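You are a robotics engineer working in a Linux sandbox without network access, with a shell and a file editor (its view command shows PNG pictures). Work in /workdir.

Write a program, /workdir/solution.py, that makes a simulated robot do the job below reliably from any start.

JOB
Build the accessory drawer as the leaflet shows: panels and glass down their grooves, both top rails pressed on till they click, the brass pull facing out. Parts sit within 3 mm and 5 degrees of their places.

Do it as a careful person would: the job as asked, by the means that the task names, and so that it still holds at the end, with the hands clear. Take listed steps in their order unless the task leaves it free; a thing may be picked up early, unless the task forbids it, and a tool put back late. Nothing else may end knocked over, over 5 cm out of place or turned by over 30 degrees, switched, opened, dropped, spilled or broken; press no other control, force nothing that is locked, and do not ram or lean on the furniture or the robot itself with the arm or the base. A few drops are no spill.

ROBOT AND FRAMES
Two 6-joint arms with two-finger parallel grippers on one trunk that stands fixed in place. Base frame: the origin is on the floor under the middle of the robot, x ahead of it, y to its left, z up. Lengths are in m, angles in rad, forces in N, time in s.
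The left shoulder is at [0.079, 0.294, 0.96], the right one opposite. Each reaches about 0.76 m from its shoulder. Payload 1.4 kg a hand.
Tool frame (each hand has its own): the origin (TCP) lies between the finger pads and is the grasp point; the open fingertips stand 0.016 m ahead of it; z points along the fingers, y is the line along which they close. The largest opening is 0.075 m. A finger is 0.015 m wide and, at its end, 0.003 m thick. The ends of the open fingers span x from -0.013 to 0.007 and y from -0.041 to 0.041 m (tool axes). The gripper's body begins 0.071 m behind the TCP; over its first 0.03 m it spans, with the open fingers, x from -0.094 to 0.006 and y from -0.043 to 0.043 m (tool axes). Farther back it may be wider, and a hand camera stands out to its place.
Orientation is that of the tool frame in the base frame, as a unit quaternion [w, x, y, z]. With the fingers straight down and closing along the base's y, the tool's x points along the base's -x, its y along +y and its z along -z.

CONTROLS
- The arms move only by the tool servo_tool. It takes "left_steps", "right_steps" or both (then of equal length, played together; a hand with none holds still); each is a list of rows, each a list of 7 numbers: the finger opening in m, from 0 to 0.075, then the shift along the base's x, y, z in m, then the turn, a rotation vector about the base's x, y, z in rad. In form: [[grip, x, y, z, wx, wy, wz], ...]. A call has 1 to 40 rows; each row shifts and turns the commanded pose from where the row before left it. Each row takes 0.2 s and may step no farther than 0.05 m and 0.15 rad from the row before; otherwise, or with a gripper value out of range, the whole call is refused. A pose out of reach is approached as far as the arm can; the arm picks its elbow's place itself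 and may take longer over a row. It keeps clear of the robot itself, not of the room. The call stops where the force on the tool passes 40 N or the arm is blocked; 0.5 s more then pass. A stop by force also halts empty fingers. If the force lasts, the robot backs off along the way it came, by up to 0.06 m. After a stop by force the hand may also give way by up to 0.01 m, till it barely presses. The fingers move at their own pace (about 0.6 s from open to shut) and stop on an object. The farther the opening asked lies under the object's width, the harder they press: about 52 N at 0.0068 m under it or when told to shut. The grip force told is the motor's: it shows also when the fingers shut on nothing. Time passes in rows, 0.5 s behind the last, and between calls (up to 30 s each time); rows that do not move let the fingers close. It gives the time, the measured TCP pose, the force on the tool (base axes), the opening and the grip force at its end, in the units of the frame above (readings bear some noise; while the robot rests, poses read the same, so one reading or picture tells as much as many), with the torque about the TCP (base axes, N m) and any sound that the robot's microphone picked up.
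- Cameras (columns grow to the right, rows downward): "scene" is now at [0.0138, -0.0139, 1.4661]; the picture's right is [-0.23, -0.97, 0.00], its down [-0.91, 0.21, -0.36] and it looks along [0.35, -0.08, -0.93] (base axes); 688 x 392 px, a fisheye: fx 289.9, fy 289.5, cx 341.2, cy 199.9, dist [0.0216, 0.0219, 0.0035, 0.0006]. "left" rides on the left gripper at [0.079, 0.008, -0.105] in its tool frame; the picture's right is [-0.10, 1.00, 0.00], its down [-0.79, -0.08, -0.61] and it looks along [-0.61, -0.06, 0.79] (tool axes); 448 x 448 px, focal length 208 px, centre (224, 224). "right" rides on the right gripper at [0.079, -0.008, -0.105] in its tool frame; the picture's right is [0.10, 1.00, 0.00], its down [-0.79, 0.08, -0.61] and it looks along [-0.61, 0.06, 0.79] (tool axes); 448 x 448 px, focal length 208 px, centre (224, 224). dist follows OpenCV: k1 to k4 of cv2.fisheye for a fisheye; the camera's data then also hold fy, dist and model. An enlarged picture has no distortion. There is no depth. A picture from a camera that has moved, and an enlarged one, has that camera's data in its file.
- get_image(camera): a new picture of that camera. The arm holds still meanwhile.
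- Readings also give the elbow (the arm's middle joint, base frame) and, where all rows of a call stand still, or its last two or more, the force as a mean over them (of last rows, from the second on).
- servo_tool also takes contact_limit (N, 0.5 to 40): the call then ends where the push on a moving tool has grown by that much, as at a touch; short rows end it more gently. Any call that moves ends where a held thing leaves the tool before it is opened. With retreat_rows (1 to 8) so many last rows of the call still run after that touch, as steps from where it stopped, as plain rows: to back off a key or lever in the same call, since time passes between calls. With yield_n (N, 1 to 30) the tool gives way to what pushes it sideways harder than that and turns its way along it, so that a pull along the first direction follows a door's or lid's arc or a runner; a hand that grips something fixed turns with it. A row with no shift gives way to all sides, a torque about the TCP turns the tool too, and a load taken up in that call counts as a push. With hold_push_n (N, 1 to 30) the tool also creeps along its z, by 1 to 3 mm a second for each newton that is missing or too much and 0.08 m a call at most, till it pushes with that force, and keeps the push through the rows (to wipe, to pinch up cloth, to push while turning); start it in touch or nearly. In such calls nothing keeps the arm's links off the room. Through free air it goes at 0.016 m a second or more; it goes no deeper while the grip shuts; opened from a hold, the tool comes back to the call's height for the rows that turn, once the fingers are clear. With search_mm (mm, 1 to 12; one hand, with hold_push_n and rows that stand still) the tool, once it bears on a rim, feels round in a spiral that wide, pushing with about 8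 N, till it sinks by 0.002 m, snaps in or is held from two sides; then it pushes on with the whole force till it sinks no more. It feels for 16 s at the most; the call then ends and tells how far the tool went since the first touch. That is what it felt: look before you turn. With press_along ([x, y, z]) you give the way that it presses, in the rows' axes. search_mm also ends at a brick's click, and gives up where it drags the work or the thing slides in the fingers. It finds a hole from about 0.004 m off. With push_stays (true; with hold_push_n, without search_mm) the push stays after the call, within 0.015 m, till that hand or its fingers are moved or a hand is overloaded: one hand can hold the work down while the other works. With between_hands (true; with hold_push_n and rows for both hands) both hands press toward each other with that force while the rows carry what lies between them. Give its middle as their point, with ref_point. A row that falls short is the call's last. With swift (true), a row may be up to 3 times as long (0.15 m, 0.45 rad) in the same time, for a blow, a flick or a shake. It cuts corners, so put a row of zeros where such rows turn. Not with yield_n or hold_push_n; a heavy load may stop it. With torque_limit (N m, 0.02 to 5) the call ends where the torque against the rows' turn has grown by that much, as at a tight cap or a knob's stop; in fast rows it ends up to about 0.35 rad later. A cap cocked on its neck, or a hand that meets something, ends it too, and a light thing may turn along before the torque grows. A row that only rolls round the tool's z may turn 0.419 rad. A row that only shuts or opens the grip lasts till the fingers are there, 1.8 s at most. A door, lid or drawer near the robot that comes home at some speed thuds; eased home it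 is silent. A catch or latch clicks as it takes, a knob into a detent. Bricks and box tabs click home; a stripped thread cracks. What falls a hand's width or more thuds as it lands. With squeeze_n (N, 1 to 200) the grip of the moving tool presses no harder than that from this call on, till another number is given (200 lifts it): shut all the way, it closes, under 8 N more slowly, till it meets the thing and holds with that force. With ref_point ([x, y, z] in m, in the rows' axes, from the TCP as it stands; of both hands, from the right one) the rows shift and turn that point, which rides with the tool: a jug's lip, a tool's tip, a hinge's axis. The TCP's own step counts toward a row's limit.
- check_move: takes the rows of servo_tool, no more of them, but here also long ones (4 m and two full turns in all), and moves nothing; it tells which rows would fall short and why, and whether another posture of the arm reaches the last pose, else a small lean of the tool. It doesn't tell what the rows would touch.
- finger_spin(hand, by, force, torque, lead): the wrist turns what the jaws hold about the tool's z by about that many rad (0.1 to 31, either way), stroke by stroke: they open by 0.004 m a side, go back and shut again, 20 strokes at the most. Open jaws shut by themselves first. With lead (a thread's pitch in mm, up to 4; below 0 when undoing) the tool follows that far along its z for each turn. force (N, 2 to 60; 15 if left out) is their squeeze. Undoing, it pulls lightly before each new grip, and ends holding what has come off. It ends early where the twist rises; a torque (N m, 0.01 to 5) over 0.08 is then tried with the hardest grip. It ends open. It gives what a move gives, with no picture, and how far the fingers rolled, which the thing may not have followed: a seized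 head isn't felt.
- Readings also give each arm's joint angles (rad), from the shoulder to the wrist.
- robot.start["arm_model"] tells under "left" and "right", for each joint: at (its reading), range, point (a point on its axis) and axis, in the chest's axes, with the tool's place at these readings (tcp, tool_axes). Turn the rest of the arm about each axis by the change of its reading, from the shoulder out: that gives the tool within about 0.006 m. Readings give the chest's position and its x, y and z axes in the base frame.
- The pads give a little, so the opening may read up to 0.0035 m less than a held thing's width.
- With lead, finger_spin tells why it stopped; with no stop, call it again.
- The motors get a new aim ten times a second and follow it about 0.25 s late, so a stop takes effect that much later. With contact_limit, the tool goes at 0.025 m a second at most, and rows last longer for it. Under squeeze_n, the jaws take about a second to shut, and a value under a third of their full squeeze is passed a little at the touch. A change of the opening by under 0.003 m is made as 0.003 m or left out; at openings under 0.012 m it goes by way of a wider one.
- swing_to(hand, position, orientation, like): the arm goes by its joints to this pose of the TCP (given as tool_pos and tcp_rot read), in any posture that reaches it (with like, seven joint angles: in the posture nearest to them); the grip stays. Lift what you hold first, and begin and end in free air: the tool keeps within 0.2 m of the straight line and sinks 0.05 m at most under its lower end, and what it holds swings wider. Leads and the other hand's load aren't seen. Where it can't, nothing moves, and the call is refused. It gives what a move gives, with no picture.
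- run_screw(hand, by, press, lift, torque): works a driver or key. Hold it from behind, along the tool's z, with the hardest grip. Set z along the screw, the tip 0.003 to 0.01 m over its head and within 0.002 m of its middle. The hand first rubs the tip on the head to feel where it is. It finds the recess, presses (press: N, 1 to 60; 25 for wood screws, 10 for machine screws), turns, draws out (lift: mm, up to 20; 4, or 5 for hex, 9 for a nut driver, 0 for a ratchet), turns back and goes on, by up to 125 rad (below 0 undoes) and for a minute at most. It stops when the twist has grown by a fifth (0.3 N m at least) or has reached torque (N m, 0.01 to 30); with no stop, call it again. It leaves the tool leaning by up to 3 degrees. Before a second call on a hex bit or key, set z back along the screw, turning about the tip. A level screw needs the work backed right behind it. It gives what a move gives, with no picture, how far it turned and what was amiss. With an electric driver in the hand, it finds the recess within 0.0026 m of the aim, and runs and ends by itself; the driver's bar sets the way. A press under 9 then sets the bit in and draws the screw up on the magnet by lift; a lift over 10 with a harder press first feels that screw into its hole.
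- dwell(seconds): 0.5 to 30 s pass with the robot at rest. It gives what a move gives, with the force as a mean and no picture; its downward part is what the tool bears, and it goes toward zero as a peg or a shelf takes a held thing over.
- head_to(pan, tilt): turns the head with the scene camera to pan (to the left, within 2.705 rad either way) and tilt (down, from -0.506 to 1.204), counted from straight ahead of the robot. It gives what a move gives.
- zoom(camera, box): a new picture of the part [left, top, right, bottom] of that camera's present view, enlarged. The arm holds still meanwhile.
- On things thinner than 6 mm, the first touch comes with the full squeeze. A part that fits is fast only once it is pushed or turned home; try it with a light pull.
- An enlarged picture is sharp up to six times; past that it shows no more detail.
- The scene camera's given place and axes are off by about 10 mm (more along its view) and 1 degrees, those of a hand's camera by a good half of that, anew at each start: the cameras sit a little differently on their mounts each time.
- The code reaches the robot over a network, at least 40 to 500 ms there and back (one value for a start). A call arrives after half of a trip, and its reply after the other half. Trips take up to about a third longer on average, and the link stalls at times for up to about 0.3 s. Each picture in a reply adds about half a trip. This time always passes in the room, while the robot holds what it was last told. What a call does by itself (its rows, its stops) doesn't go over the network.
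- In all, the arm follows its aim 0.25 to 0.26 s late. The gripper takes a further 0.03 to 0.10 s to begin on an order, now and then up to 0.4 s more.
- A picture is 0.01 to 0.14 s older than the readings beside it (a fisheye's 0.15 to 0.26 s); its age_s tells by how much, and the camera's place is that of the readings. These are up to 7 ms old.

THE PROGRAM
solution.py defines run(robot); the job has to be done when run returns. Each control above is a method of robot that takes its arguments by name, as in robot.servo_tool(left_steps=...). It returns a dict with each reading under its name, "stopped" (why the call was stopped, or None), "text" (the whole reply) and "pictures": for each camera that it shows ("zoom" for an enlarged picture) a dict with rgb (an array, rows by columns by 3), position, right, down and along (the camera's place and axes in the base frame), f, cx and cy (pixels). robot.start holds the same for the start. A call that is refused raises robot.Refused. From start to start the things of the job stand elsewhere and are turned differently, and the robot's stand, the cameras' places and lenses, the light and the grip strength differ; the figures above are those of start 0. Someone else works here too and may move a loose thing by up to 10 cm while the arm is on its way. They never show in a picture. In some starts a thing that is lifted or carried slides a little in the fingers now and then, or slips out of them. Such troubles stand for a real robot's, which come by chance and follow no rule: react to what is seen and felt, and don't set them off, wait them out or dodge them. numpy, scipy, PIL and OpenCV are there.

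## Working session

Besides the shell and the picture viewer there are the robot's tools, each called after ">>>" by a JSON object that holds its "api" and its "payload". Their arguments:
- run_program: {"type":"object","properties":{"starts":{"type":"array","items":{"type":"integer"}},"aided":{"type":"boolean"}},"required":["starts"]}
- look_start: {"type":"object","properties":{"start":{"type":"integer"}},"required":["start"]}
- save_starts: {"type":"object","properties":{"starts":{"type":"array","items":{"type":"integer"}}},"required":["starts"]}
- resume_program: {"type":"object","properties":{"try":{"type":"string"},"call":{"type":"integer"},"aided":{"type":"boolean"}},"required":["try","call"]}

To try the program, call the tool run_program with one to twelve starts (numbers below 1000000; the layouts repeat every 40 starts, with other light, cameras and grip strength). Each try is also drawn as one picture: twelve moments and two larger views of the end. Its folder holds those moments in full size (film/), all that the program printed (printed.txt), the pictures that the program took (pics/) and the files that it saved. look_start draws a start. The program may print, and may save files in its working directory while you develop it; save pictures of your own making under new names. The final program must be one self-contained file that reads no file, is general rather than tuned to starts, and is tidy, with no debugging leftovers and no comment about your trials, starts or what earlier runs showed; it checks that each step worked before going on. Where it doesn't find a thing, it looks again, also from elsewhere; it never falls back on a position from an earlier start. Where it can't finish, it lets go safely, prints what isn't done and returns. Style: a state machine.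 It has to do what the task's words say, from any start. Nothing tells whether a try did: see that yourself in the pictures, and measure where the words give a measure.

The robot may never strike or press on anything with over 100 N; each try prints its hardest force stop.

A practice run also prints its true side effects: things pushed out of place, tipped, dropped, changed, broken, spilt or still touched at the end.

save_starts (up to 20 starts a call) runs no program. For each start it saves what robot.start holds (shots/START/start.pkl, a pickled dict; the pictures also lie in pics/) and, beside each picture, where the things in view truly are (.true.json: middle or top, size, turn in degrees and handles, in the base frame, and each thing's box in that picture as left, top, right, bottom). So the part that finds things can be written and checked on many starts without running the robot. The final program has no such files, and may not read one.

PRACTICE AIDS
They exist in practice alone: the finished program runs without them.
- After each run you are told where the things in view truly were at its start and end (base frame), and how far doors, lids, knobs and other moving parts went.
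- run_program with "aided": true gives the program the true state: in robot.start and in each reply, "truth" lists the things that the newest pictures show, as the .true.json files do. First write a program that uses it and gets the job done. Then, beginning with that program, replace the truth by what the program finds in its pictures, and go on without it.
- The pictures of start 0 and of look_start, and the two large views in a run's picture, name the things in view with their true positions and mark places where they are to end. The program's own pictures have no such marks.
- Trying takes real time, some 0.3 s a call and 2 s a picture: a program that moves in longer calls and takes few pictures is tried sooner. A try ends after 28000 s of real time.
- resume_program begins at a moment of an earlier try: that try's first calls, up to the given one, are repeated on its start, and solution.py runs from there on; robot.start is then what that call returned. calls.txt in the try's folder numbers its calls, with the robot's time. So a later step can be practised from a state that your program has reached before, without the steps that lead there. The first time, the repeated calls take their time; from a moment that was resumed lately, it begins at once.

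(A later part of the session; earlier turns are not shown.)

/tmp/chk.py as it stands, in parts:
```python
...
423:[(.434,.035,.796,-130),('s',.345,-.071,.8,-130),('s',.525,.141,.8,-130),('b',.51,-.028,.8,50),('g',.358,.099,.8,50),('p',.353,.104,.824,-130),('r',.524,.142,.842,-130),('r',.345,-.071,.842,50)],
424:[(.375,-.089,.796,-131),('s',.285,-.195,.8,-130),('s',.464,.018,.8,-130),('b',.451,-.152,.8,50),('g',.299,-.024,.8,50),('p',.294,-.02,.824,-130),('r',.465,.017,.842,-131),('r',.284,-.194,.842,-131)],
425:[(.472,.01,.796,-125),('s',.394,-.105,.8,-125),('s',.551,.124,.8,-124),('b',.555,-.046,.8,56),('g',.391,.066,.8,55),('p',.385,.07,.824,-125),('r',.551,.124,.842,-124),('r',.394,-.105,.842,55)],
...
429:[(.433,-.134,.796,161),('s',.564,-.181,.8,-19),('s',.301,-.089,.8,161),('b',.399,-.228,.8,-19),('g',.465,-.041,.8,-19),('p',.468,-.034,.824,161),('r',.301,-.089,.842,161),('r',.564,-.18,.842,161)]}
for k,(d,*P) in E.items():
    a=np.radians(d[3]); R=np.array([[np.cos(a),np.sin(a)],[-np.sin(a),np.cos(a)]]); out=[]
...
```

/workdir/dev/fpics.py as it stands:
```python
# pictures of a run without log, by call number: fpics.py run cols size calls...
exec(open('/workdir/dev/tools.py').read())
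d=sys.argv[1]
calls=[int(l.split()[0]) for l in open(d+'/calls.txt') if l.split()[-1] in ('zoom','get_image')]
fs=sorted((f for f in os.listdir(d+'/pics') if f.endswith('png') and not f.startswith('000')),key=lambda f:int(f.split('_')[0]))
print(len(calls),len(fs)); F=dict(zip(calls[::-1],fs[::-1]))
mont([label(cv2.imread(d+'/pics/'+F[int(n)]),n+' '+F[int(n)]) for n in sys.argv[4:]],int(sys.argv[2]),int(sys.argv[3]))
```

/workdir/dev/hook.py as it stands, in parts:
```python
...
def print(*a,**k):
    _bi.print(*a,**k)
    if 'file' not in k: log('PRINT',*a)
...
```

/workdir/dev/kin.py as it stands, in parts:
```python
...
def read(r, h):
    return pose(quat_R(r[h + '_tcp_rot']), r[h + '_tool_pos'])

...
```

View /tmp/b.png

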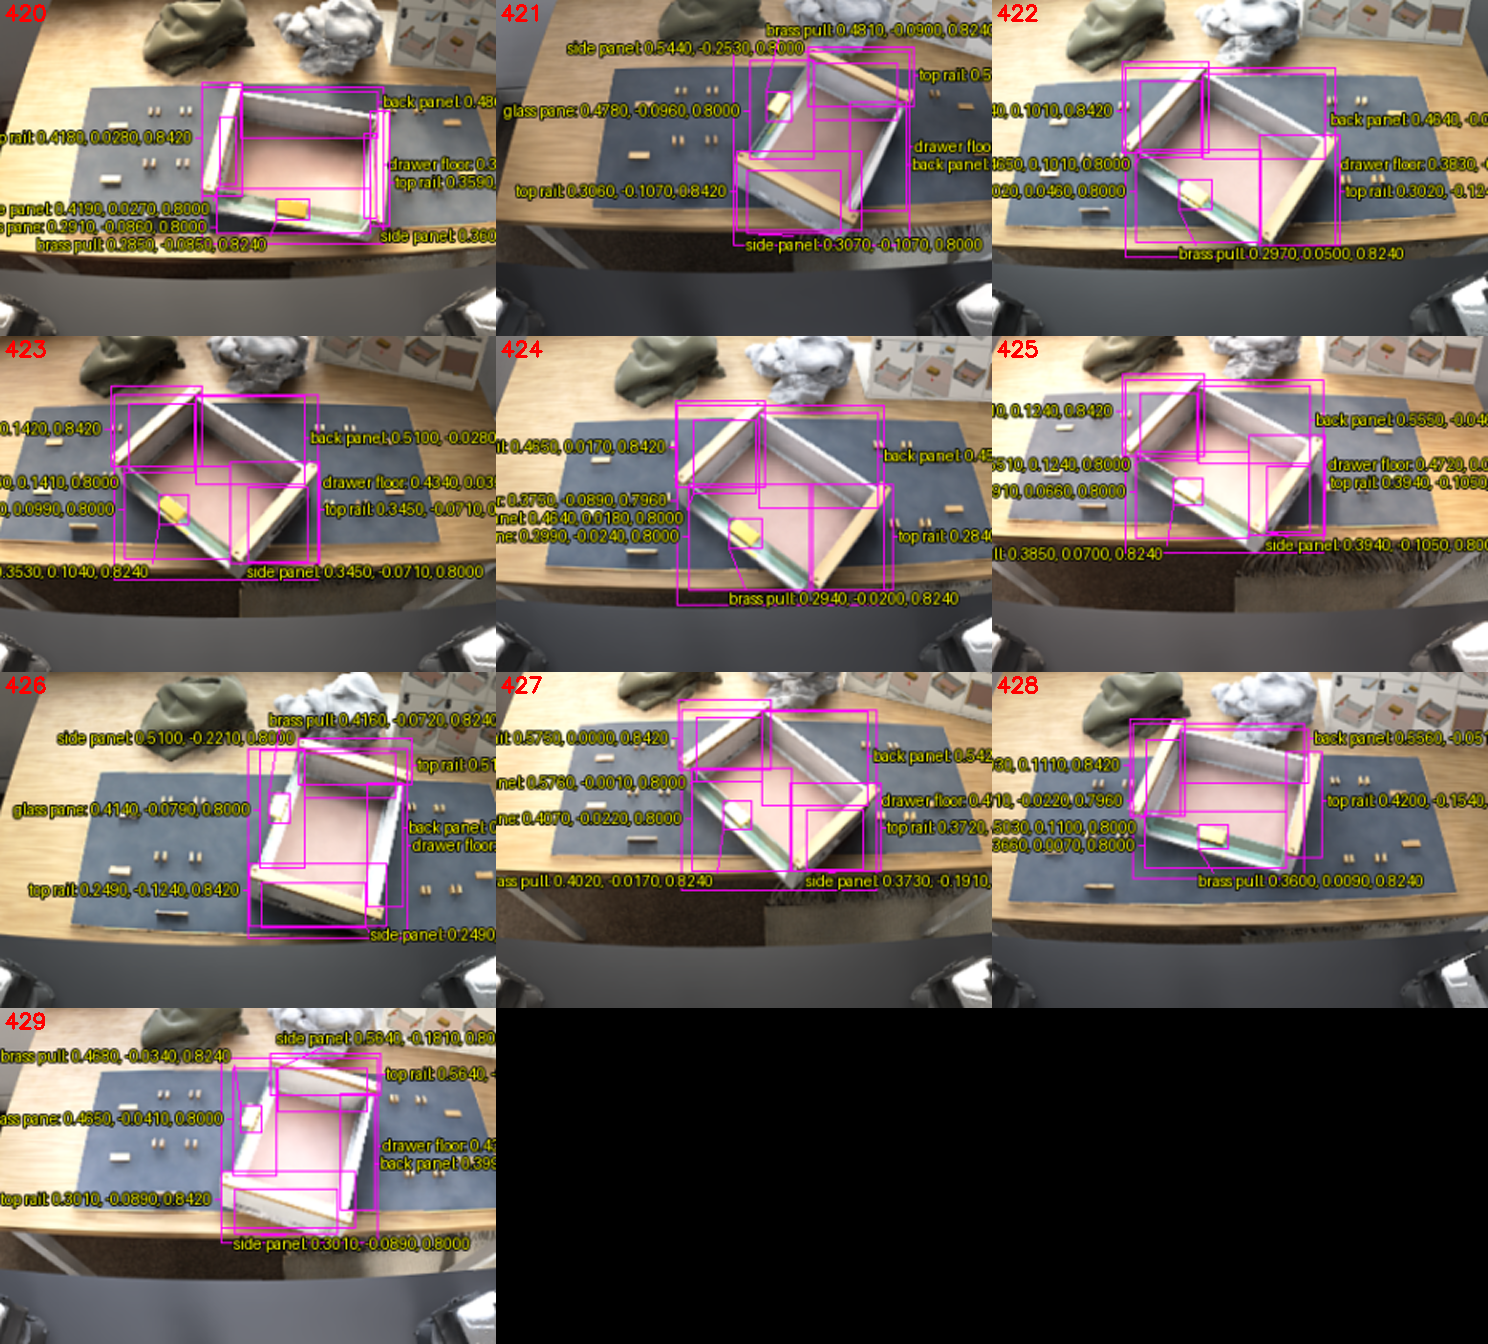

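```bash
cd /workdir && export OMP_NUM_THREADS=1 && sed -e 's/424:\[(.375,-.089,.796,-131)/424:[(.375,-.089,.796,-130.5)/' -e '/^ims=\[\]/,$d' /tmp/chk.py | python - | grep ^424; python - <<'E'
import cv2,numpy as np
ims=[cv2.imread('/workdir/runs/058_start%d/film.png'%k)[:600] for k in (422,424,426)]
cv2.imwrite('/tmp/b.png',np.vstack(ims))
E
python dev/fpics.py runs/058_start422 4 380 495 496 497 498 499 503 504 505 506 507 508 509; awk '{print $1,$2,$4}' runs/058_start424/calls.txt | awk '$3=="check_move"' | tr '\n' ';'
```

```text
424 s 0.4/0  s 1.8/0  b 1.5/0  g 1.0/0  p 0.5/0  r 0.4/0  r 1.0/0
338 338
108 170.2 check_move;165 237.6 check_move;221 301.9 check_move;284 372.0 check_move;338 457.4 check_move;363 514.6 check_move;446 672.5 check_move;499 745.4 check_move;552 816.9 check_move;
```

View /tmp/a.png

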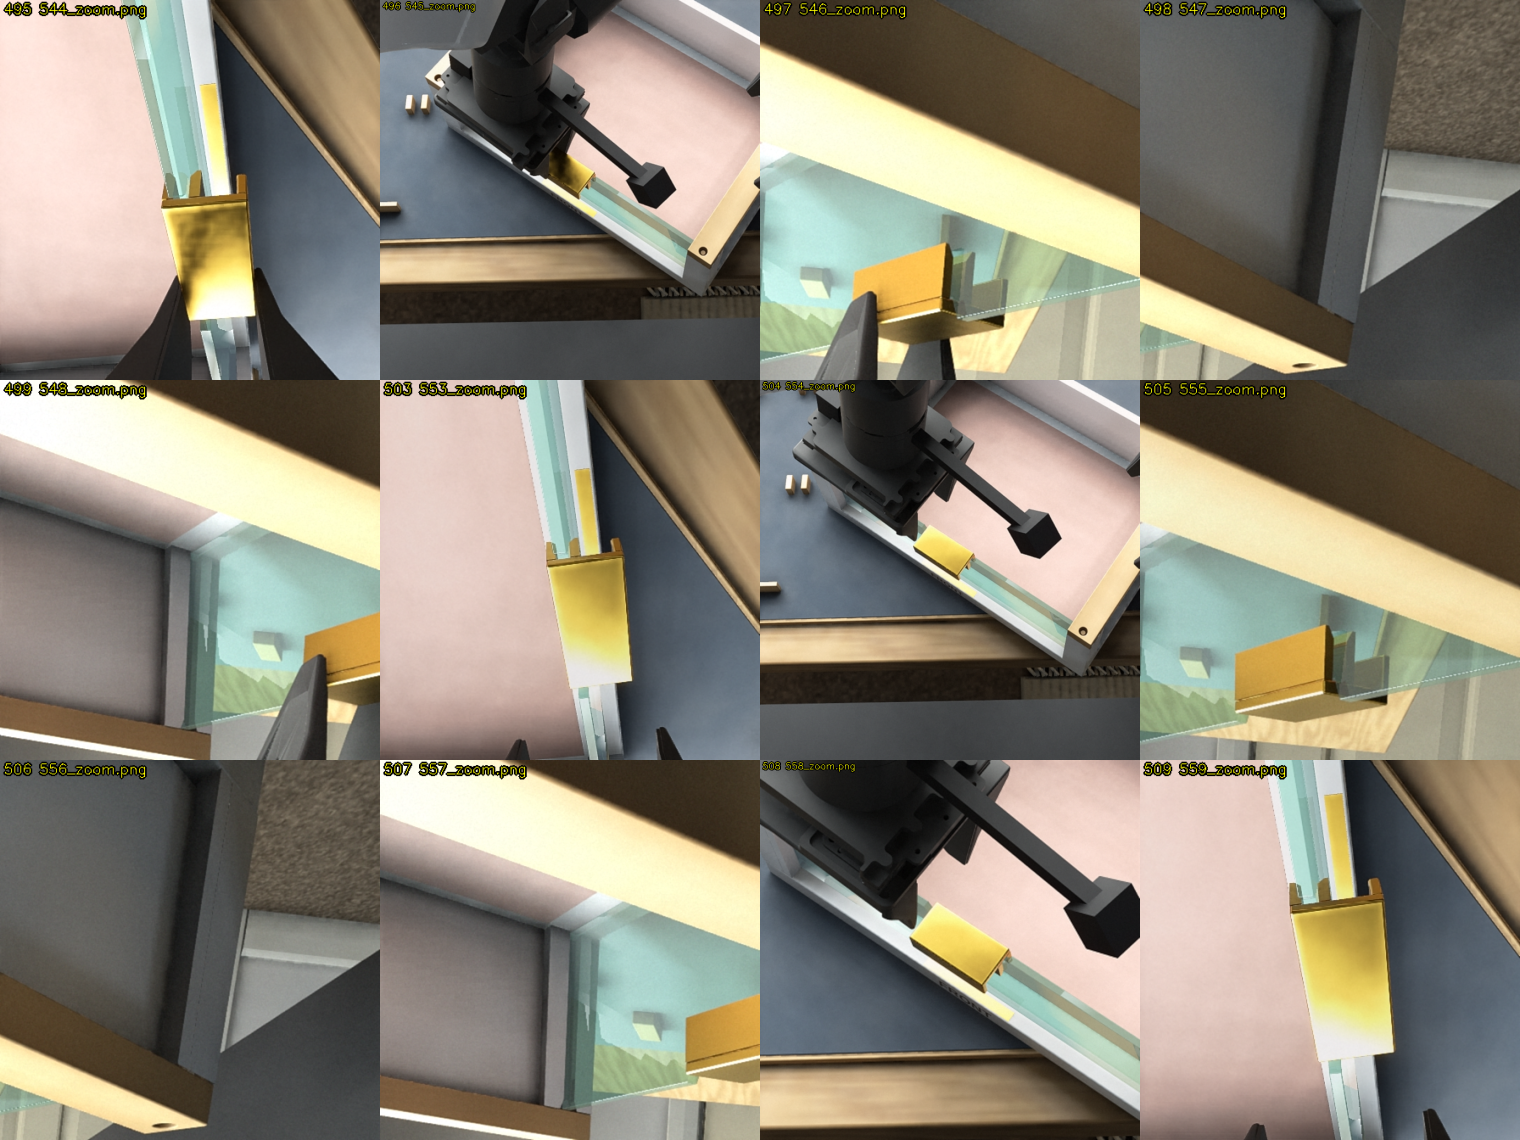

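View /tmp/b.png

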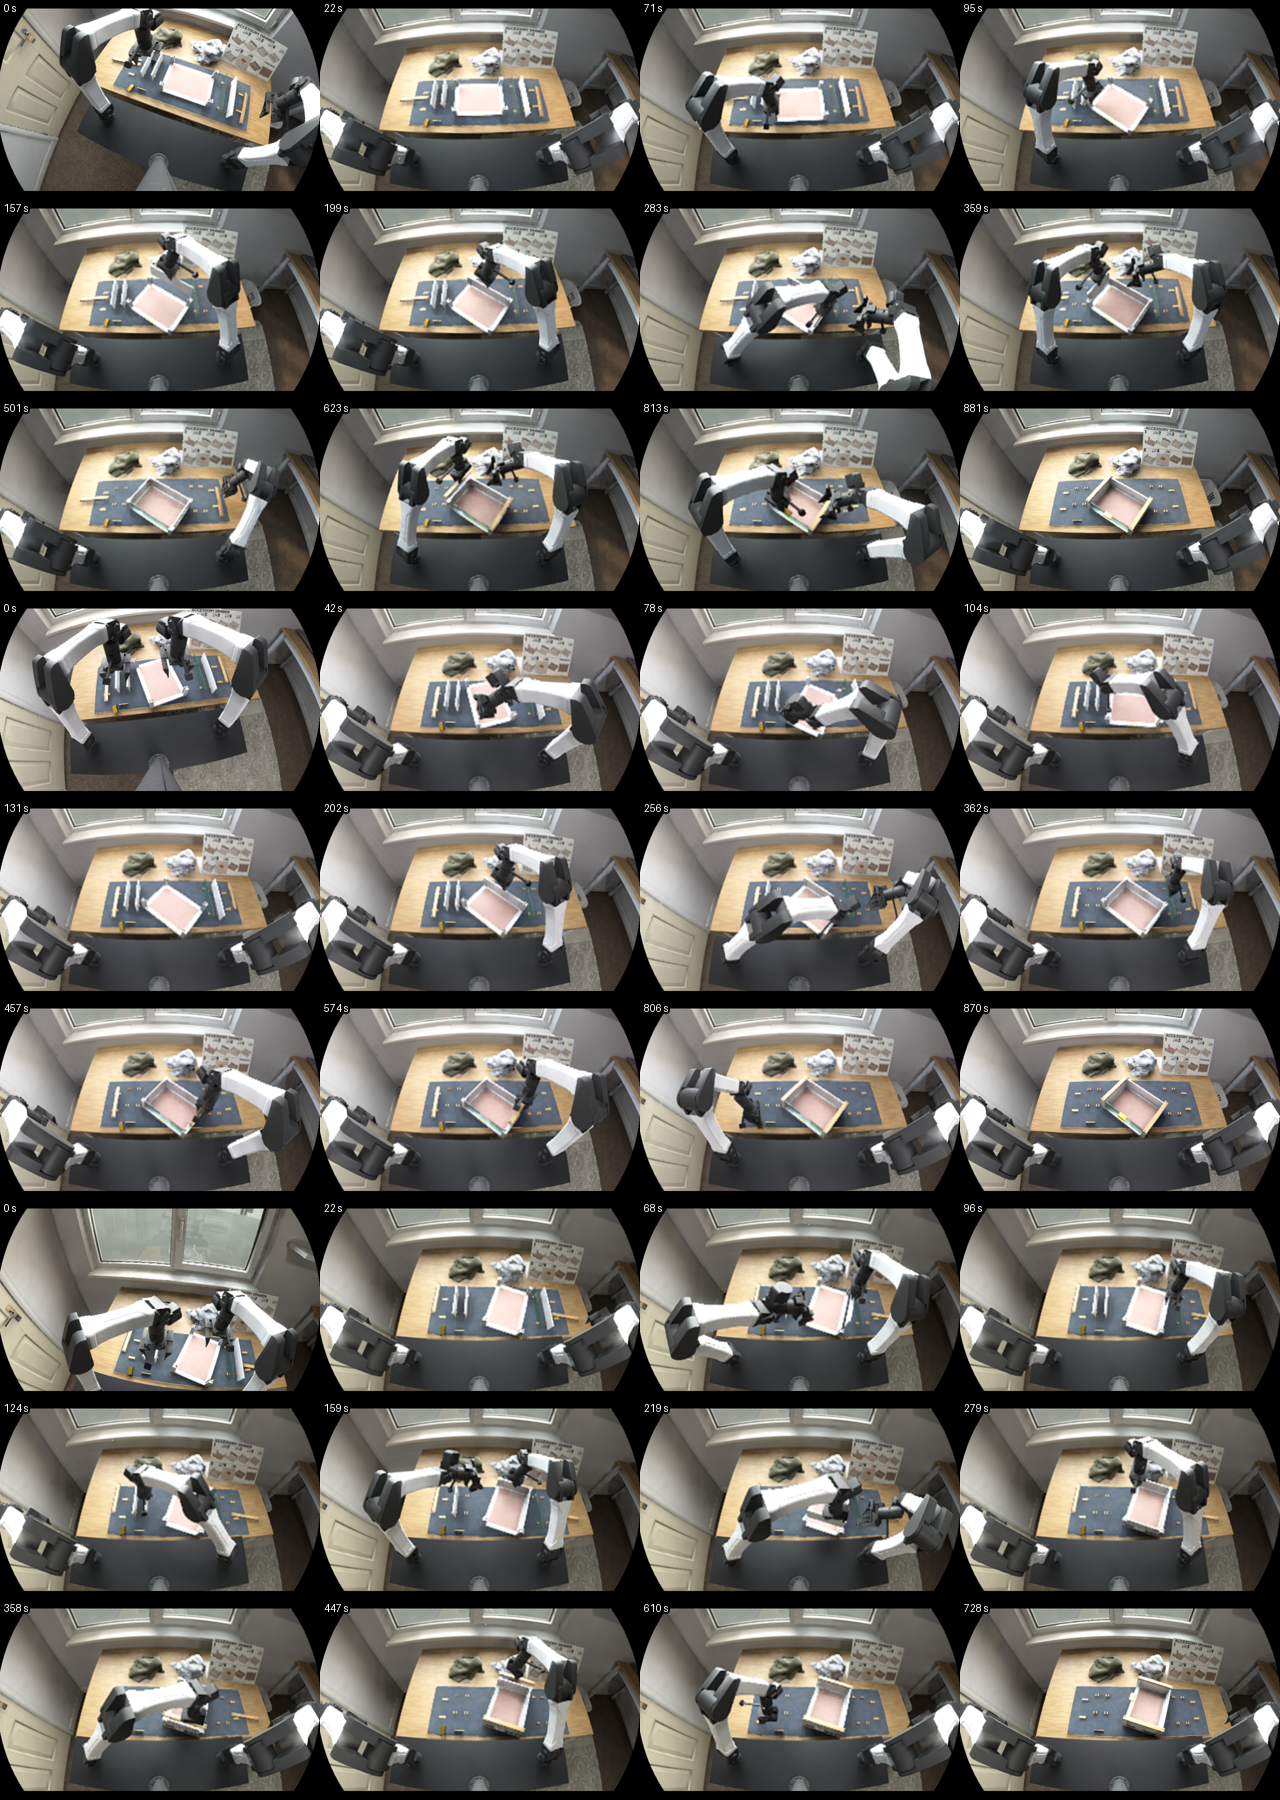

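```bash
cd /workdir && export OMP_NUM_THREADS=1 && sed -n 325,420p runs/058_start424/calls.txt | awk '{printf "%s:%s:%s ", $1,$2,substr($4,1,2)}'; echo; L=$(sed -n 330,412p runs/058_start424/calls.txt | awk '$4=="zoom"||$4=="get_image"{print $1}' | head -48); python dev/fpics.py runs/058_start424 8 200 $L
```

```text
325:424.0:ge 326:428.7:se 327:430.6:se 328:430.7:ge 329:434.0:se 330:434.1:ge 331:436.7:se 332:438.5:se 333:438.6:ge 334:438.8:zo 335:448.4:se 336:448.5:ge 337:448.7:zo 338:457.4:ch 339:463.9:se 340:464.0:ge 341:465.3:zo 342:465.5:zo 343:465.6:zo 344:471.2:se 345:471.3:zo 346:471.5:zo 347:471.7:zo 348:476.5:ge 349:477.2:zo 350:477.4:zo 351:477.6:zo 352:484.4:se 353:486.2:se 354:492.5:se 355:492.6:zo 356:492.8:zo 357:493.0:zo 358:493.3:ge 359:493.5:zo 360:503.6:se 361:503.7:ge 362:503.9:zo 363:514.6:ch 364:521.3:se 365:521.4:ge 366:522.7:zo 367:522.9:zo 368:523.1:zo 369:528.4:ge 370:529.2:zo 371:529.4:zo 372:529.6:zo 373:537.1:se 374:537.2:zo 375:537.4:zo 376:537.6:zo 377:542.9:ge 378:543.8:zo 379:544.0:zo 380:544.1:zo 381:551.8:se 382:551.9:zo 383:552.1:zo 384:552.3:zo 385:557.2:ge 386:558.1:zo 387:558.3:zo 388:558.5:zo 389:564.5:se 390:565.5:se 391:567.4:se 392:574.0:se 393:574.2:zo 394:574.4:zo 395:574.6:zo 396:574.9:ge 397:575.0:zo 398:584.3:se 399:584.4:ge 400:584.6:zo 401:593.9:se 402:594.0:zo 403:594.2:zo 404:594.4:zo 405:594.7:ge 406:594.9:zo 407:607.5:se 408:607.6:ge 409:607.8:zo 410:615.0:se 411:615.1:zo 412:615.4:zo 413:615.6:zo 414:615.9:ge 415:616.1:zo 416:623.3:se 417:624.4:se 418:626.4:se 419:627.8:se 420:629.0:se 
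395 395
```

View /tmp/a.png

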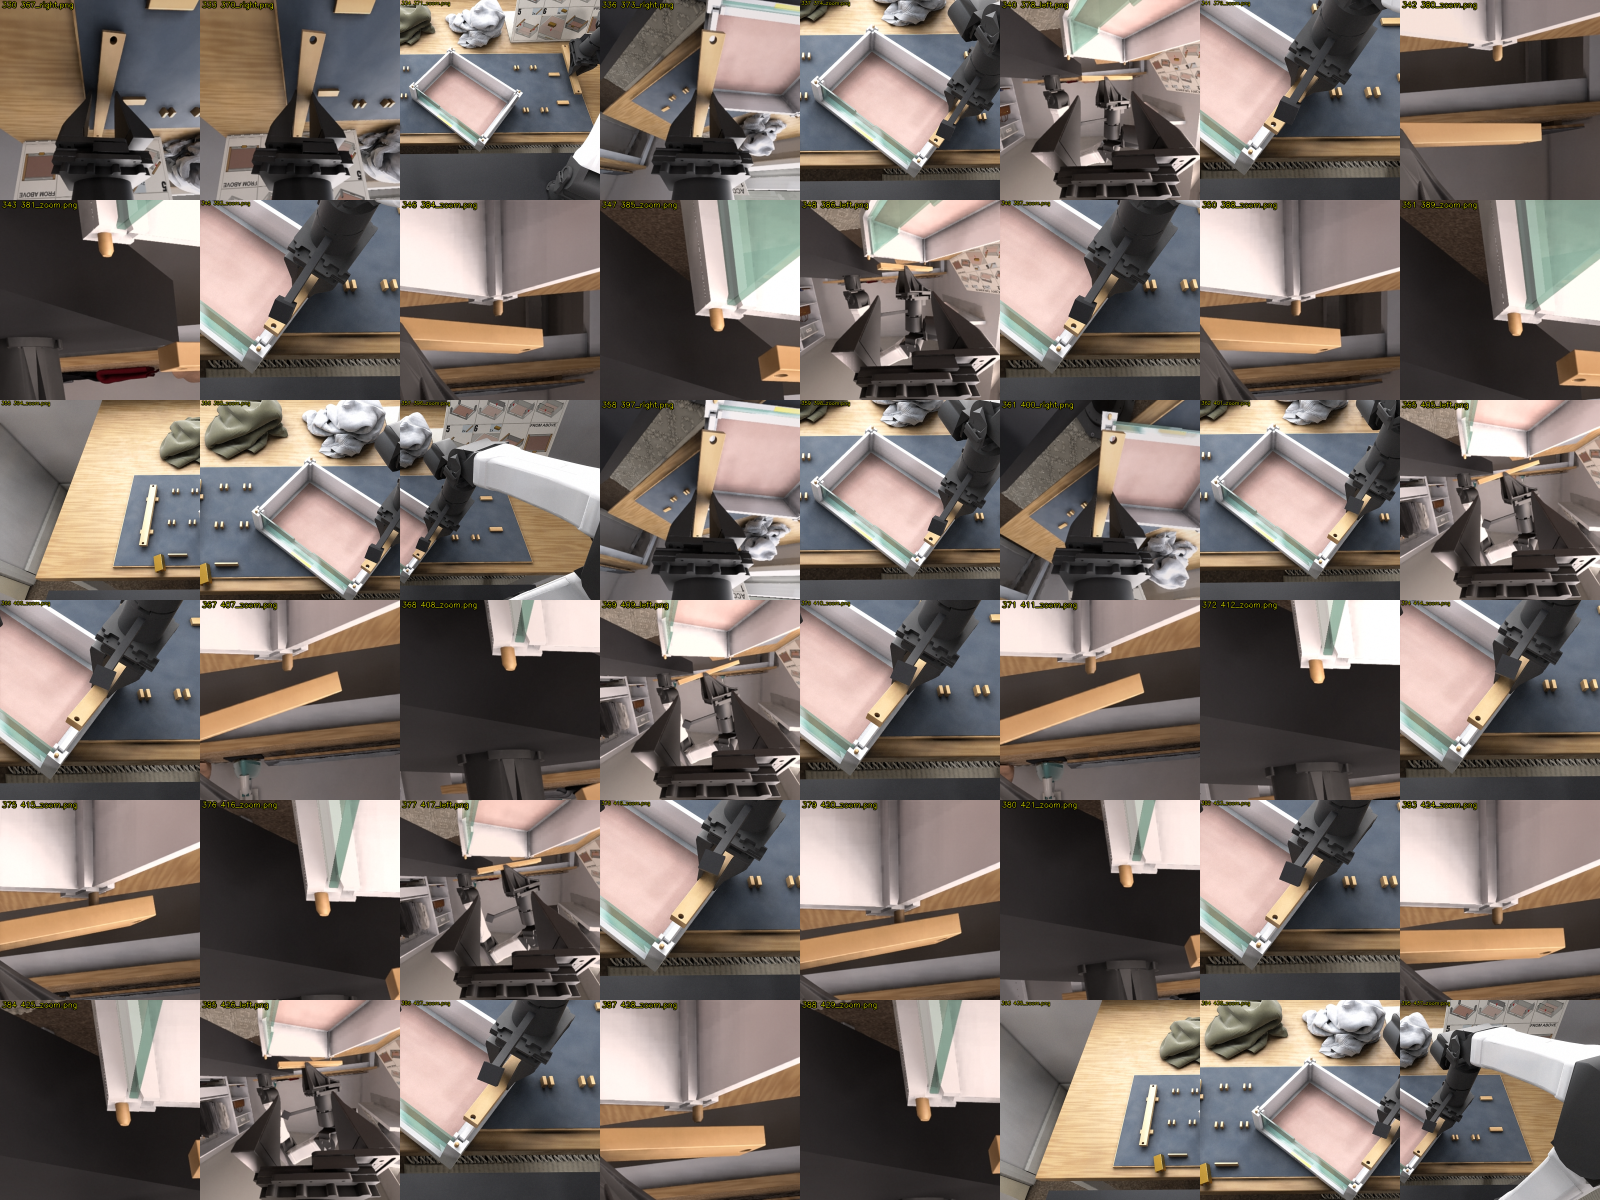

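```bash
cd /workdir && cmp solution.py runs/058_start429/solution.py && echo "same file as tried" && python - <<'E'
import ast,re,collections
s=open('solution.py').read(); t=ast.parse(s)
words=collections.Counter(re.findall(r'[A-Za-z_]\w*',s))
defs=set()
for n in ast.walk(t):
    if isinstance(n,(ast.FunctionDef,ast.ClassDef)): defs.add(n.name)
    if isinstance(n,ast.Name) and isinstance(n.ctx,ast.Store): defs.add(n.id)
    if isinstance(n,ast.Attribute) and isinstance(n.ctx,ast.Store): defs.add(n.attr)
    if isinstance(n,(ast.Import,ast.ImportFrom)): defs|={a.asname or a.name for a in n.names}
print('used once:',[d for d in defs if words[d]<2])
print('longest line',max(map(len,s.splitlines())))
E
grep -n -i "truth\|open(\|pickle\|imwrite\|debug\|TODO\|trial\|earlier run\|sleep" solution.py; grep -n "#" solution.py | cut -c1-140; grep -n "print(" solution.py | cut -c1-150; sed -n 1,40p solution.py
```

```text
same file as tried
used once: []
longest line 143
23:# ---------------------------------------------------------------- poses
124:# ---------------------------------------------------------------- shapes (in mm)
358:# ---------------------------------------------------------------- fitting edge models
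757:# ---------------------------------------------------------------- arms
958:# ---------------------------------------------------------------- what is known of the scene
1243:    # pictures
1269:    # fitting
1350:    # finding things
1505:    # looking closely
1580:# ---------------------------------------------------------------- moving
1709:# ---------------------------------------------------------------- planning
1720:    STYLES = {  # height of the fingertips in mm, roll and skew against the part in degrees, cost
2177:# ---------------------------------------------------------------- the state machine
2206:    # looking and deciding
2260:    # taking hold
2371:    # setting down
2501:    # when something went wrong
2200:                print('%s: %s' % (state.__name__, trouble))
2204:        print('Not done: %s.' % ', '.join(left) if left else 'The drawer is built.')
2217:                print('The fingers of the %s hand do not show clearly to its camera.' % arm.name)
2226:        print('The work board and the drawer floor were not found.')
"""Builds the accessory drawer: back, sides, glass, top rails, brass pull.

Every part has an edge model that is fitted to the pictures of the head and hand
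cameras. A part is carried to just above its place, steered in by sight from two
sides, lowered, and checked again after the hand has left it.
"""
from contextlib import suppress
from functools import cached_property
from itertools import cycle, islice, product

import cv2
import numpy as np
from scipy.optimize import least_squares
from scipy.spatial.transform import Rotation

MM = 0.001
DEG = np.pi / 180
HANDS = ('left', 'right')
BOARD_TOP = 0.748
WIDEST = 0.075


# ---------------------------------------------------------------- poses

def rot(vector):
    return cv2.Rodrigues(np.asarray(vector, float).reshape(3))[0]


def rot_x(angle):
    return rot([angle, 0, 0])


def rot_y(angle):
    return rot([0, angle, 0])


def rot_z(angle):
    return rot([0, 0, angle])
```

>>> {"api": "run_program", "payload": {"starts": [430,431,432,433,434,435,436,437,438,439]}}

```text
start 430: the program ran to its end; ended at 675 s after 434 calls; force stops 0; side effects: none; picture: runs/059_start430/film.png
truly, at the start (base frame, m): drawer floor middle [0.37, -0.1, 0.796], turned -90.0 degrees; side panel middle [0.4, 0.115, 0.784], turned -90.0 degrees; side panel middle [0.4, 0.18, 0.784], turned -90.0 degrees; back panel middle [0.37, -0.38, 0.784], turned 0.0 degrees; glass pane middle [0.37, -0.315, 0.784], turned 0.0 degrees; brass pull middle [0.206, 0.231, 0.756], turned -101.0 degrees; top rail middle [0.421, 0.318, 0.754], turned 101.0 degrees; top rail middle [0.389, -0.463, 0.76], turned -69.0 degrees; grey work board middle [0.37, -0.1, 0.752], turned -90.0 degrees; white lounge t-shirt middle [0.688, -0.182, 0.784], its own corners (two of the hem, then the upper outer ends) [[0.782, -0.174, 0.743], [0.678, -0.2, 0.742], [0.769, -0.053, 0.752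], [0.757, -0.242, 0.741]], the middle of its top edge [0.578, -0.15, 0.745], 12% lying open; olive lounge shorts middle [0.699, 0.135, 0.77], its own corners (two of the hem, then the upper outer ends) [[0.748, 0.126, 0.741], [0.744, 0.237, 0.741], [0.627, 0.26, 0.744], [0.602, 0.118, 0.743]], the middle of its top edge [0.676, 0.216, 0.741], 19% lying open
truly, at the end (base frame, m): drawer floor middle [0.37, -0.1, 0.796], turned -90.0 degrees; side panel middle [0.371, -0.239, 0.8], turned -90.0 degrees; side panel middle [0.37, 0.039, 0.8], turned -90.0 degrees; back panel middle [0.47, -0.099, 0.8], turned 90.0 degrees; glass pane middle [0.271, -0.099, 0.8], turned 90.0 degrees; brass pull middle [0.264, -0.099, 0.824], turned -90.0 degrees; top rail middle [0.37, 0.039, 0.842], turned 90.0 degrees; top rail middle [0.37, -0.239, 0.842], turned -90.0 degrees
The drawer is built.

start 431: the program ran to its end; ended at 736 s after 536 calls; force stops 0; side effects: none; picture: runs/059_start431/film.png
truly, at the start (base frame, m): drawer floor middle [0.537, -0.079, 0.796], turned -89.0 degrees; side panel middle [0.565, 0.136, 0.784], turned -89.0 degrees; side panel middle [0.564, 0.201, 0.784], turned -89.0 degrees; back panel middle [0.54, -0.359, 0.784], turned 1.0 degrees; glass pane middle [0.54, -0.294, 0.784], turned 1.0 degrees; brass pull middle [0.417, 0.17, 0.756], turned -93.0 degrees; top rail middle [0.528, 0.303, 0.759], turned 84.0 degrees; top rail middle [0.492, -0.503, 0.754], turned -74.0 degrees; grey work board middle [0.537, -0.079, 0.752], turned -89.0 degrees
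truly, at the end (base frame, m): drawer floor middle [0.489, -0.074, 0.796], turned -119.0 degrees; side panel middle [0.422, -0.196, 0.8], turned -119.0 degrees; side panel middle [0.555, 0.048, 0.8], turned -119.0 degrees; back panel middle [0.576, -0.121, 0.8], turned 61.0 degrees; glass pane middle [0.401, -0.026, 0.8], turned 61.0 degrees; brass pull middle [0.395, -0.023, 0.824], turned -119.0 degrees; top rail middle [0.555, 0.048, 0.842], turned 61.0 degrees; top rail middle [0.422, -0.196, 0.842], turned -119.0 degrees
approach: the brass pull is not where it was seen
The drawer is built.

start 432: the program ran to its end; ended at 933 s after 502 calls; force stops 0; side effects: none; picture: runs/059_start432/film.png
truly, at the start (base frame, m): drawer floor middle [0.565, 0.099, 0.796], turned 180.0 degrees; side panel middle [0.554, 0.237, 0.784], turned -89.0 degrees; side panel middle [0.553, 0.302, 0.784], turned -89.0 degrees; back panel middle [0.531, -0.258, 0.784], turned 1.0 degrees; glass pane middle [0.531, -0.193, 0.784], turned 1.0 degrees; brass pull middle [0.354, 0.346, 0.756], turned -18.0 degrees; top rail middle [0.561, 0.424, 0.758], turned 60.0 degrees; top rail middle [0.497, -0.328, 0.762], turned 92.0 degrees
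truly, at the end (base frame, m): drawer floor middle [0.477, 0.022, 0.796], turned -131.0 degrees; side panel middle [0.386, -0.083, 0.8], turned -131.0 degrees; side panel middle [0.569, 0.126, 0.8], turned -131.0 degrees; back panel middle [0.552, -0.043, 0.8], turned 49.0 degrees; glass pane middle [0.402, 0.087, 0.8], turned 49.0 degrees; brass pull middle [0.396, 0.091, 0.824], turned -131.0 degrees; top rail middle [0.568, 0.126, 0.842], turned 49.0 degrees; top rail middle [0.386, -0.083, 0.842], turned 49.0 degrees
The drawer is built.

start 433: the program ran to its end; ended at 685 s after 539 calls; force stops 0; side effects: none; picture: runs/059_start433/film.png
truly, at the start (base frame, m): drawer floor middle [0.475, -0.073, 0.796], turned -89.0 degrees; side panel middle [0.501, 0.143, 0.784], turned -89.0 degrees; side panel middle [0.5, 0.208, 0.784], turned -89.0 degrees; back panel middle [0.48, -0.353, 0.784], turned 1.0 degrees; glass pane middle [0.478, -0.288, 0.784], turned 1.0 degrees; brass pull middle [0.327, 0.061, 0.756], turned 125.0 degrees; top rail middle [0.536, 0.32, 0.754], turned -111.0 degrees; top rail middle [0.482, -0.518, 0.755], turned 35.0 degrees; grey work board middle [0.475, -0.073, 0.752], turned -89.0 degrees
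truly, at the end (base frame, m): drawer floor middle [0.424, -0.077, 0.796], turned -131.0 degrees; side panel middle [0.332, -0.182, 0.8], turned -132.0 degrees; side panel middle [0.517, 0.026, 0.8], turned -131.0 degrees; back panel middle [0.499, -0.142, 0.8], turned 49.0 degrees; glass pane middle [0.349, -0.012, 0.8], turned 49.0 degrees; brass pull middle [0.344, -0.007, 0.824], turned -131.0 degrees; top rail middle [0.516, 0.027, 0.842], turned -131.0 degrees; top rail middle [0.332, -0.181, 0.842], turned 49.0 degrees
The drawer is built.

start 434: the program ran to its end; ended at 751 s after 576 calls; force stops 0; side effects: none; picture: runs/059_start434/film.png
truly, at the start (base frame, m): drawer floor middle [0.422, -0.106, 0.796], turned -165.0 degrees; side panel middle [0.452, 0.07, 0.784], turned -89.0 degrees; side panel middle [0.451, 0.135, 0.784], turned -89.0 degrees; back panel middle [0.431, -0.426, 0.784], turned 1.0 degrees; glass pane middle [0.429, -0.361, 0.784], turned 1.0 degrees; brass pull middle [0.312, 0.142, 0.756], turned -178.0 degrees; top rail middle [0.495, 0.226, 0.761], turned 90.0 degrees; top rail middle [0.354, -0.514, 0.761], turned 76.0 degrees
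truly, at the end (base frame, m): drawer floor middle [0.373, -0.147, 0.796], turned 177.0 degrees; side panel middle [0.235, -0.138, 0.8], turned 177.0 degrees; side panel middle [0.513, -0.156, 0.8], turned -3.0 degrees; back panel middle [0.368, -0.246, 0.8], turned -4.0 degrees; glass pane middle [0.378, -0.048, 0.8], turned -3.0 degrees; brass pull middle [0.379, -0.041, 0.824], turned 177.0 degrees; top rail middle [0.235, -0.139, 0.842], turned -4.0 degrees; top rail middle [0.512, -0.156, 0.842], turned 177.0 degrees
carry: the right arm was stopped: stopped in row 4 (right hand): the held thing left the tool; the commanded pose is now the measured one
align: the second side panel or its place is not where it should be
The drawer is built.

start 435: the program ran to its end; ended at 811 s after 484 calls; force stops 0; side effects: none; picture: runs/059_start435/film.png
truly, at the start (base frame, m): drawer floor middle [0.519, 0.052, 0.796], turned -86.0 degrees; side panel middle [0.55, 0.24, 0.784], turned -90.0 degrees; side panel middle [0.55, 0.305, 0.784], turned -90.0 degrees; back panel middle [0.517, -0.255, 0.784], turned 0.0 degrees; glass pane middle [0.517, -0.19, 0.784], turned 0.0 degrees; brass pull middle [0.352, 0.088, 0.756], turned 162.0 degrees; top rail middle [0.609, 0.418, 0.754], turned -116.0 degrees; top rail middle [0.474, -0.418, 0.754], turned 114.0 degrees
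truly, at the end (base frame, m): drawer floor middle [0.52, 0.022, 0.796], turned -123.0 degrees; side panel middle [0.443, -0.094, 0.8], turned -123.0 degrees; side panel middle [0.596, 0.139, 0.8], turned -123.0 degrees; back panel middle [0.603, -0.032, 0.8], turned 57.0 degrees; glass pane middle [0.437, 0.076, 0.8], turned 57.0 degrees; brass pull middle [0.431, 0.08, 0.824], turned -123.0 degrees; top rail middle [0.596, 0.138, 0.842], turned -123.0 degrees; top rail middle [0.443, -0.094, 0.842], turned 57.0 degrees
The drawer is built.

start 436: the program ran to its end; ended at 723 s after 514 calls; force stops 0; side effects: none; picture: runs/059_start436/film.png
truly, at the start (base frame, m): drawer floor middle [0.477, -0.025, 0.796], turned 168.0 degrees; side panel middle [0.515, 0.159, 0.784], turned -92.0 degrees; side panel middle [0.518, 0.224, 0.784], turned -92.0 degrees; back panel middle [0.47, -0.335, 0.784], turned -2.0 degrees; glass pane middle [0.472, -0.27, 0.784], turned -2.0 degrees; brass pull middle [0.311, 0.187, 0.755], turned -122.0 degrees; top rail middle [0.502, 0.392, 0.755], turned -144.0 degrees; top rail middle [0.504, -0.458, 0.759], turned -51.0 degrees; grey work board middle [0.479, -0.055, 0.752], turned -92.0 degrees
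truly, at the end (base frame, m): drawer floor middle [0.426, -0.055, 0.796], turned -131.0 degrees; side panel middle [0.518, 0.049, 0.8], turned -131.0 degrees; back panel middle [0.5, -0.12, 0.8], turned 49.0 degrees; glass pane middle [0.351, 0.01, 0.8], turned 49.0 degrees; brass pull middle [0.346, 0.014, 0.824], turned -131.0 degrees; top rail middle [0.518, 0.049, 0.842], turned -131.0 degrees; top rail middle [0.334, -0.159, 0.842], turned -132.0 degrees
The drawer is built.

start 437: the program ran to its end; ended at 843 s after 650 calls; force stops 0; side effects: none; picture: runs/059_start437/film.png
truly, at the start (base frame, m): drawer floor middle [0.569, -0.041, 0.796], turned 92.0 degrees; side panel middle [0.553, 0.197, 0.784], turned -89.0 degrees; side panel middle [0.553, 0.262, 0.784], turned -89.0 degrees; back panel middle [0.528, -0.298, 0.784], turned 1.0 degrees; glass pane middle [0.528, -0.233, 0.784], turned 1.0 degrees; brass pull middle [0.454, 0.388, 0.756], turned 117.0 degrees; top rail middle [0.522, 0.337, 0.762], turned -89.0 degrees; top rail middle [0.475, -0.396, 0.762], turned -81.0 degrees; grey work board middle [0.526, -0.018, 0.752], turned -89.0 degrees
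truly, at the end (base frame, m): drawer floor middle [0.475, -0.018, 0.796], turned -130.0 degrees; side panel middle [0.386, -0.124, 0.8], turned -130.0 degrees; side panel middle [0.566, 0.088, 0.8], turned -130.0 degrees; back panel middle [0.551, -0.081, 0.8], turned 50.0 degrees; glass pane middle [0.399, 0.046, 0.8], turned 50.0 degrees; brass pull middle [0.394, 0.051, 0.824], turned -130.0 degrees; top rail middle [0.565, 0.088, 0.842], turned -130.0 degrees; top rail middle [0.385, -0.124, 0.842], turned -130.0 degrees
carry: the right arm was stopped: stopped in row 5 (right hand): the held thing left the tool; the commanded pose is now the measured one
check: the brass pull sits askew or the wrong way round
The drawer is built.

start 438: the program ran to its end; ended at 669 s after 537 calls; force stops 0; side effects: none; picture: runs/059_start438/film.png
truly, at the start (base frame, m): drawer floor middle [0.403, -0.041, 0.796], turned 9.0 degrees; side panel middle [0.408, 0.125, 0.784], turned -89.0 degrees; side panel middle [0.408, 0.19, 0.784], turned -89.0 degrees; back panel middle [0.383, -0.37, 0.784], turned 1.0 degrees; glass pane middle [0.383, -0.305, 0.784], turned 1.0 degrees; brass pull middle [0.26, 0.261, 0.756], turned 98.0 degrees; top rail middle [0.402, 0.368, 0.746], turned -89.0 degrees; grey work board middle [0.381, -0.09, 0.752], turned -89.0 degrees; white lounge t-shirt middle [0.688, -0.183, 0.784], its own corners (two of the hem, then the upper outer ends) [[0.782, -0.175, 0.743], [0.678, -0.201, 0.742], [0.769, -0.054, 0.752], [0.757, -0.242, 0.741]], the middle of its top edge [0.578, -0.151, 0.745], 12% lying open
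truly, at the end (base frame, m): drawer floor middle [0.377, -0.087, 0.796], turned -100.0 degrees; side panel middle [0.353, -0.223, 0.8], turned -100.0 degrees; side panel middle [0.402, 0.05, 0.8], turned -100.0 degrees; back panel middle [0.476, -0.103, 0.8], turned 80.0 degrees; glass pane middle [0.28, -0.069, 0.8], turned 80.0 degrees; brass pull middle [0.273, -0.068, 0.824], turned -100.0 degrees; top rail middle [0.401, 0.05, 0.842], turned -100.0 degrees; top rail middle [0.354, -0.224, 0.842], turned 80.0 degrees
The drawer is built.

start 439: the program ran to its end; ended at 601 s after 477 calls; force stops 0; side effects: none; picture: runs/059_start439/film.png
truly, at the start (base frame, m): drawer floor middle [0.418, -0.138, 0.796], turned -91.0 degrees; side panel middle [0.451, 0.076, 0.784], turned -91.0 degrees; side panel middle [0.452, 0.141, 0.784], turned -91.0 degrees; back panel middle [0.415, -0.418, 0.784], turned -1.0 degrees; glass pane middle [0.416, -0.353, 0.784], turned -1.0 degrees; brass pull middle [0.252, -0.16, 0.756], turned 163.0 degrees; top rail middle [0.511, 0.25, 0.76], turned 116.0 degrees; top rail middle [0.452, -0.571, 0.756], turned -21.0 degrees; grey work board middle [0.418, -0.138, 0.752], turned -91.0 degrees
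truly, at the end (base frame, m): drawer floor middle [0.418, -0.139, 0.796], turned -91.0 degrees; side panel middle [0.418, -0.277, 0.8], turned -91.0 degrees; side panel middle [0.42, 0.001, 0.8], turned -91.0 degrees; back panel middle [0.517, -0.14, 0.8], turned 89.0 degrees; glass pane middle [0.319, -0.137, 0.8], turned 89.0 degrees; brass pull middle [0.312, -0.138, 0.824], turned -91.0 degrees; top rail middle [0.42, 0.0, 0.842], turned 89.0 degrees; top rail middle [0.417, -0.278, 0.842], turned 90.0 degrees
The drawer is built.
```

```bash
cd /workdir && export OMP_NUM_THREADS=1 && cmp solution.py runs/059_start439/solution.py && echo "same file as tried" && python - <<'E'
s=open('/tmp/chk.py').read()
new='''E={
430:[(.37,-.1,.796,-90),('s',.371,-.239,.8,-90),('s',.37,.039,.8,-90),('b',.47,-.099,.8,90),('g',.271,-.099,.8,90),('p',.264,-.099,.824,-90),('r',.37,.039,.842,90),('r',.37,-.239,.842,-90)],
431:[(.489,-.074,.796,-119),('s',.422,-.196,.8,-119),('s',.555,.048,.8,-119),('b',.576,-.121,.8,61),('g',.401,-.026,.8,61),('p',.395,-.023,.824,-119),('r',.555,.048,.842,61),('r',.422,-.196,.842,-119)],
432:[(.477,.022,.796,-131),('s',.386,-.083,.8,-131),('s',.569,.126,.8,-131),('b',.552,-.043,.8,49),('g',.402,.087,.8,49),('p',.396,.091,.824,-131),('r',.568,.126,.842,49),('r',.386,-.083,.842,49)],
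433:[(.424,-.077,.796,-131),('s',.332,-.182,.8,-132),('s',.517,.026,.8,-131),('b',.499,-.142,.8,49),('g',.349,-.012,.8,49),('p',.344,-.007,.824,-131),('r',.516,.027,.842,-131),('r',.332,-.181,.842,49)],
434:[(.373,-.147,.796,177),('s',.235,-.138,.8,177),('s',.513,-.156,.8,-3),('b',.368,-.246,.8,-4),('g',.378,-.048,.8,-3),('p',.379,-.041,.824,177),('r',.235,-.139,.842,-4),('r',.512,-.156,.842,177)],
435:[(.52,.022,.796,-123),('s',.443,-.094,.8,-123),('s',.596,.139,.8,-123),('b',.603,-.032,.8,57),('g',.437,.076,.8,57),('p',.431,.08,.824,-123),('r',.596,.138,.842,-123),('r',.443,-.094,.842,57)],
436:[(.426,-.055,.796,-131),('s',.518,.049,.8,-131),('b',.5,-.12,.8,49),('g',.351,.01,.8,49),('p',.346,.014,.824,-131),('r',.518,.049,.842,-131),('r',.334,-.159,.842,-132)],
437:[(.475,-.018,.796,-130),('s',.386,-.124,.8,-130),('s',.566,.088,.8,-130),('b',.551,-.081,.8,50),('g',.399,.046,.8,50),('p',.394,.051,.824,-130),('r',.565,.088,.842,-130),('r',.385,-.124,.842,-130)],
438:[(.377,-.087,.796,-100),('s',.353,-.223,.8,-100),('s',.402,.05,.8,-100),('b',.476,-.103,.8,80),('g',.28,-.069,.8,80),('p',.273,-.068,.824,-100),('r',.401,.05,.842,-100),('r',.354,-.224,.842,80)],
439:[(.418,-.139,.796,-91),('s',.418,-.277,.8,-91),('s',.42,.001,.8,-91),('b',.517,-.14,.8,89),('g',.319,-.137,.8,89),('p',.312,-.138,.824,-91),('r',.42,0,.842,89),('r',.417,-.278,.842,90)]}
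'''
s=s[:s.index('E={')]+new+s[s.index('for k,(d'):]
exec(s.replace('058_','059_'))
E
for k in 436 437; do L=$(awk '$4=="zoom"||$4=="get_image"{print $1}' runs/059_start$k/calls.txt | tail -8); python dev/fpics.py runs/059_start$k 4 340 $L; cp /tmp/a.png /tmp/c$k.png; done; python -c "
import cv2,numpy as np
cv2.imwrite('/tmp/a.png',np.vstack([cv2.imread('/tmp/c436.png'),cv2.imread('/tmp/c437.png')]))"
```

```text
same file as tried
430 s 1.0/0  s 0.0/0  b 1.4/0  g 1.0/0  p 1.0/0  r 0.0/0  r 0.0/0
431 s 0.6/0  s 1.5/0  b 1.1/0  g 1.4/0  p 1.4/0  r 1.5/0  r 0.6/0
432 s 0.2/0  s 1.2/0  b 0.3/0  g 0.3/0  p 1.2/0  r 0.9/0  r 0.2/0
433 s 0.8/1  s 2.6/0  b 0.3/0  g 0.3/0  p 0.5/0  r 1.2/0  r 1.2/0
434 s 1.9/0  s 2.1/0  b 0.2/1  g 0.2/0  p 0.5/0  r 1.1/1  r 1.7/0
435 s 1.4/0  s 0.5/0  b 0.1/0  g 0.1/0  p 0.4/0  r 0.6/0  r 1.4/0
436 s 1.2/0  b 0.7/0  g 0.3/0  p 0.5/0  r 1.2/0  r 1.2/1
437 s 0.6/0  s 1.7/0  b 0.7/0  g 0.4/0  p 0.9/0  r 0.8/0  r 0.8/0
438 s 0.9/0  s 0.9/0  b 1.9/0  g 0.9/0  p 0.7/0  r 0.2/0  r 1.1/0
439 s 2.6/0  s 1.1/0  b 0.7/0  g 0.3/0  p 0.9/0  r 0.4/0  r 1.4/1
335 335
421 421
```

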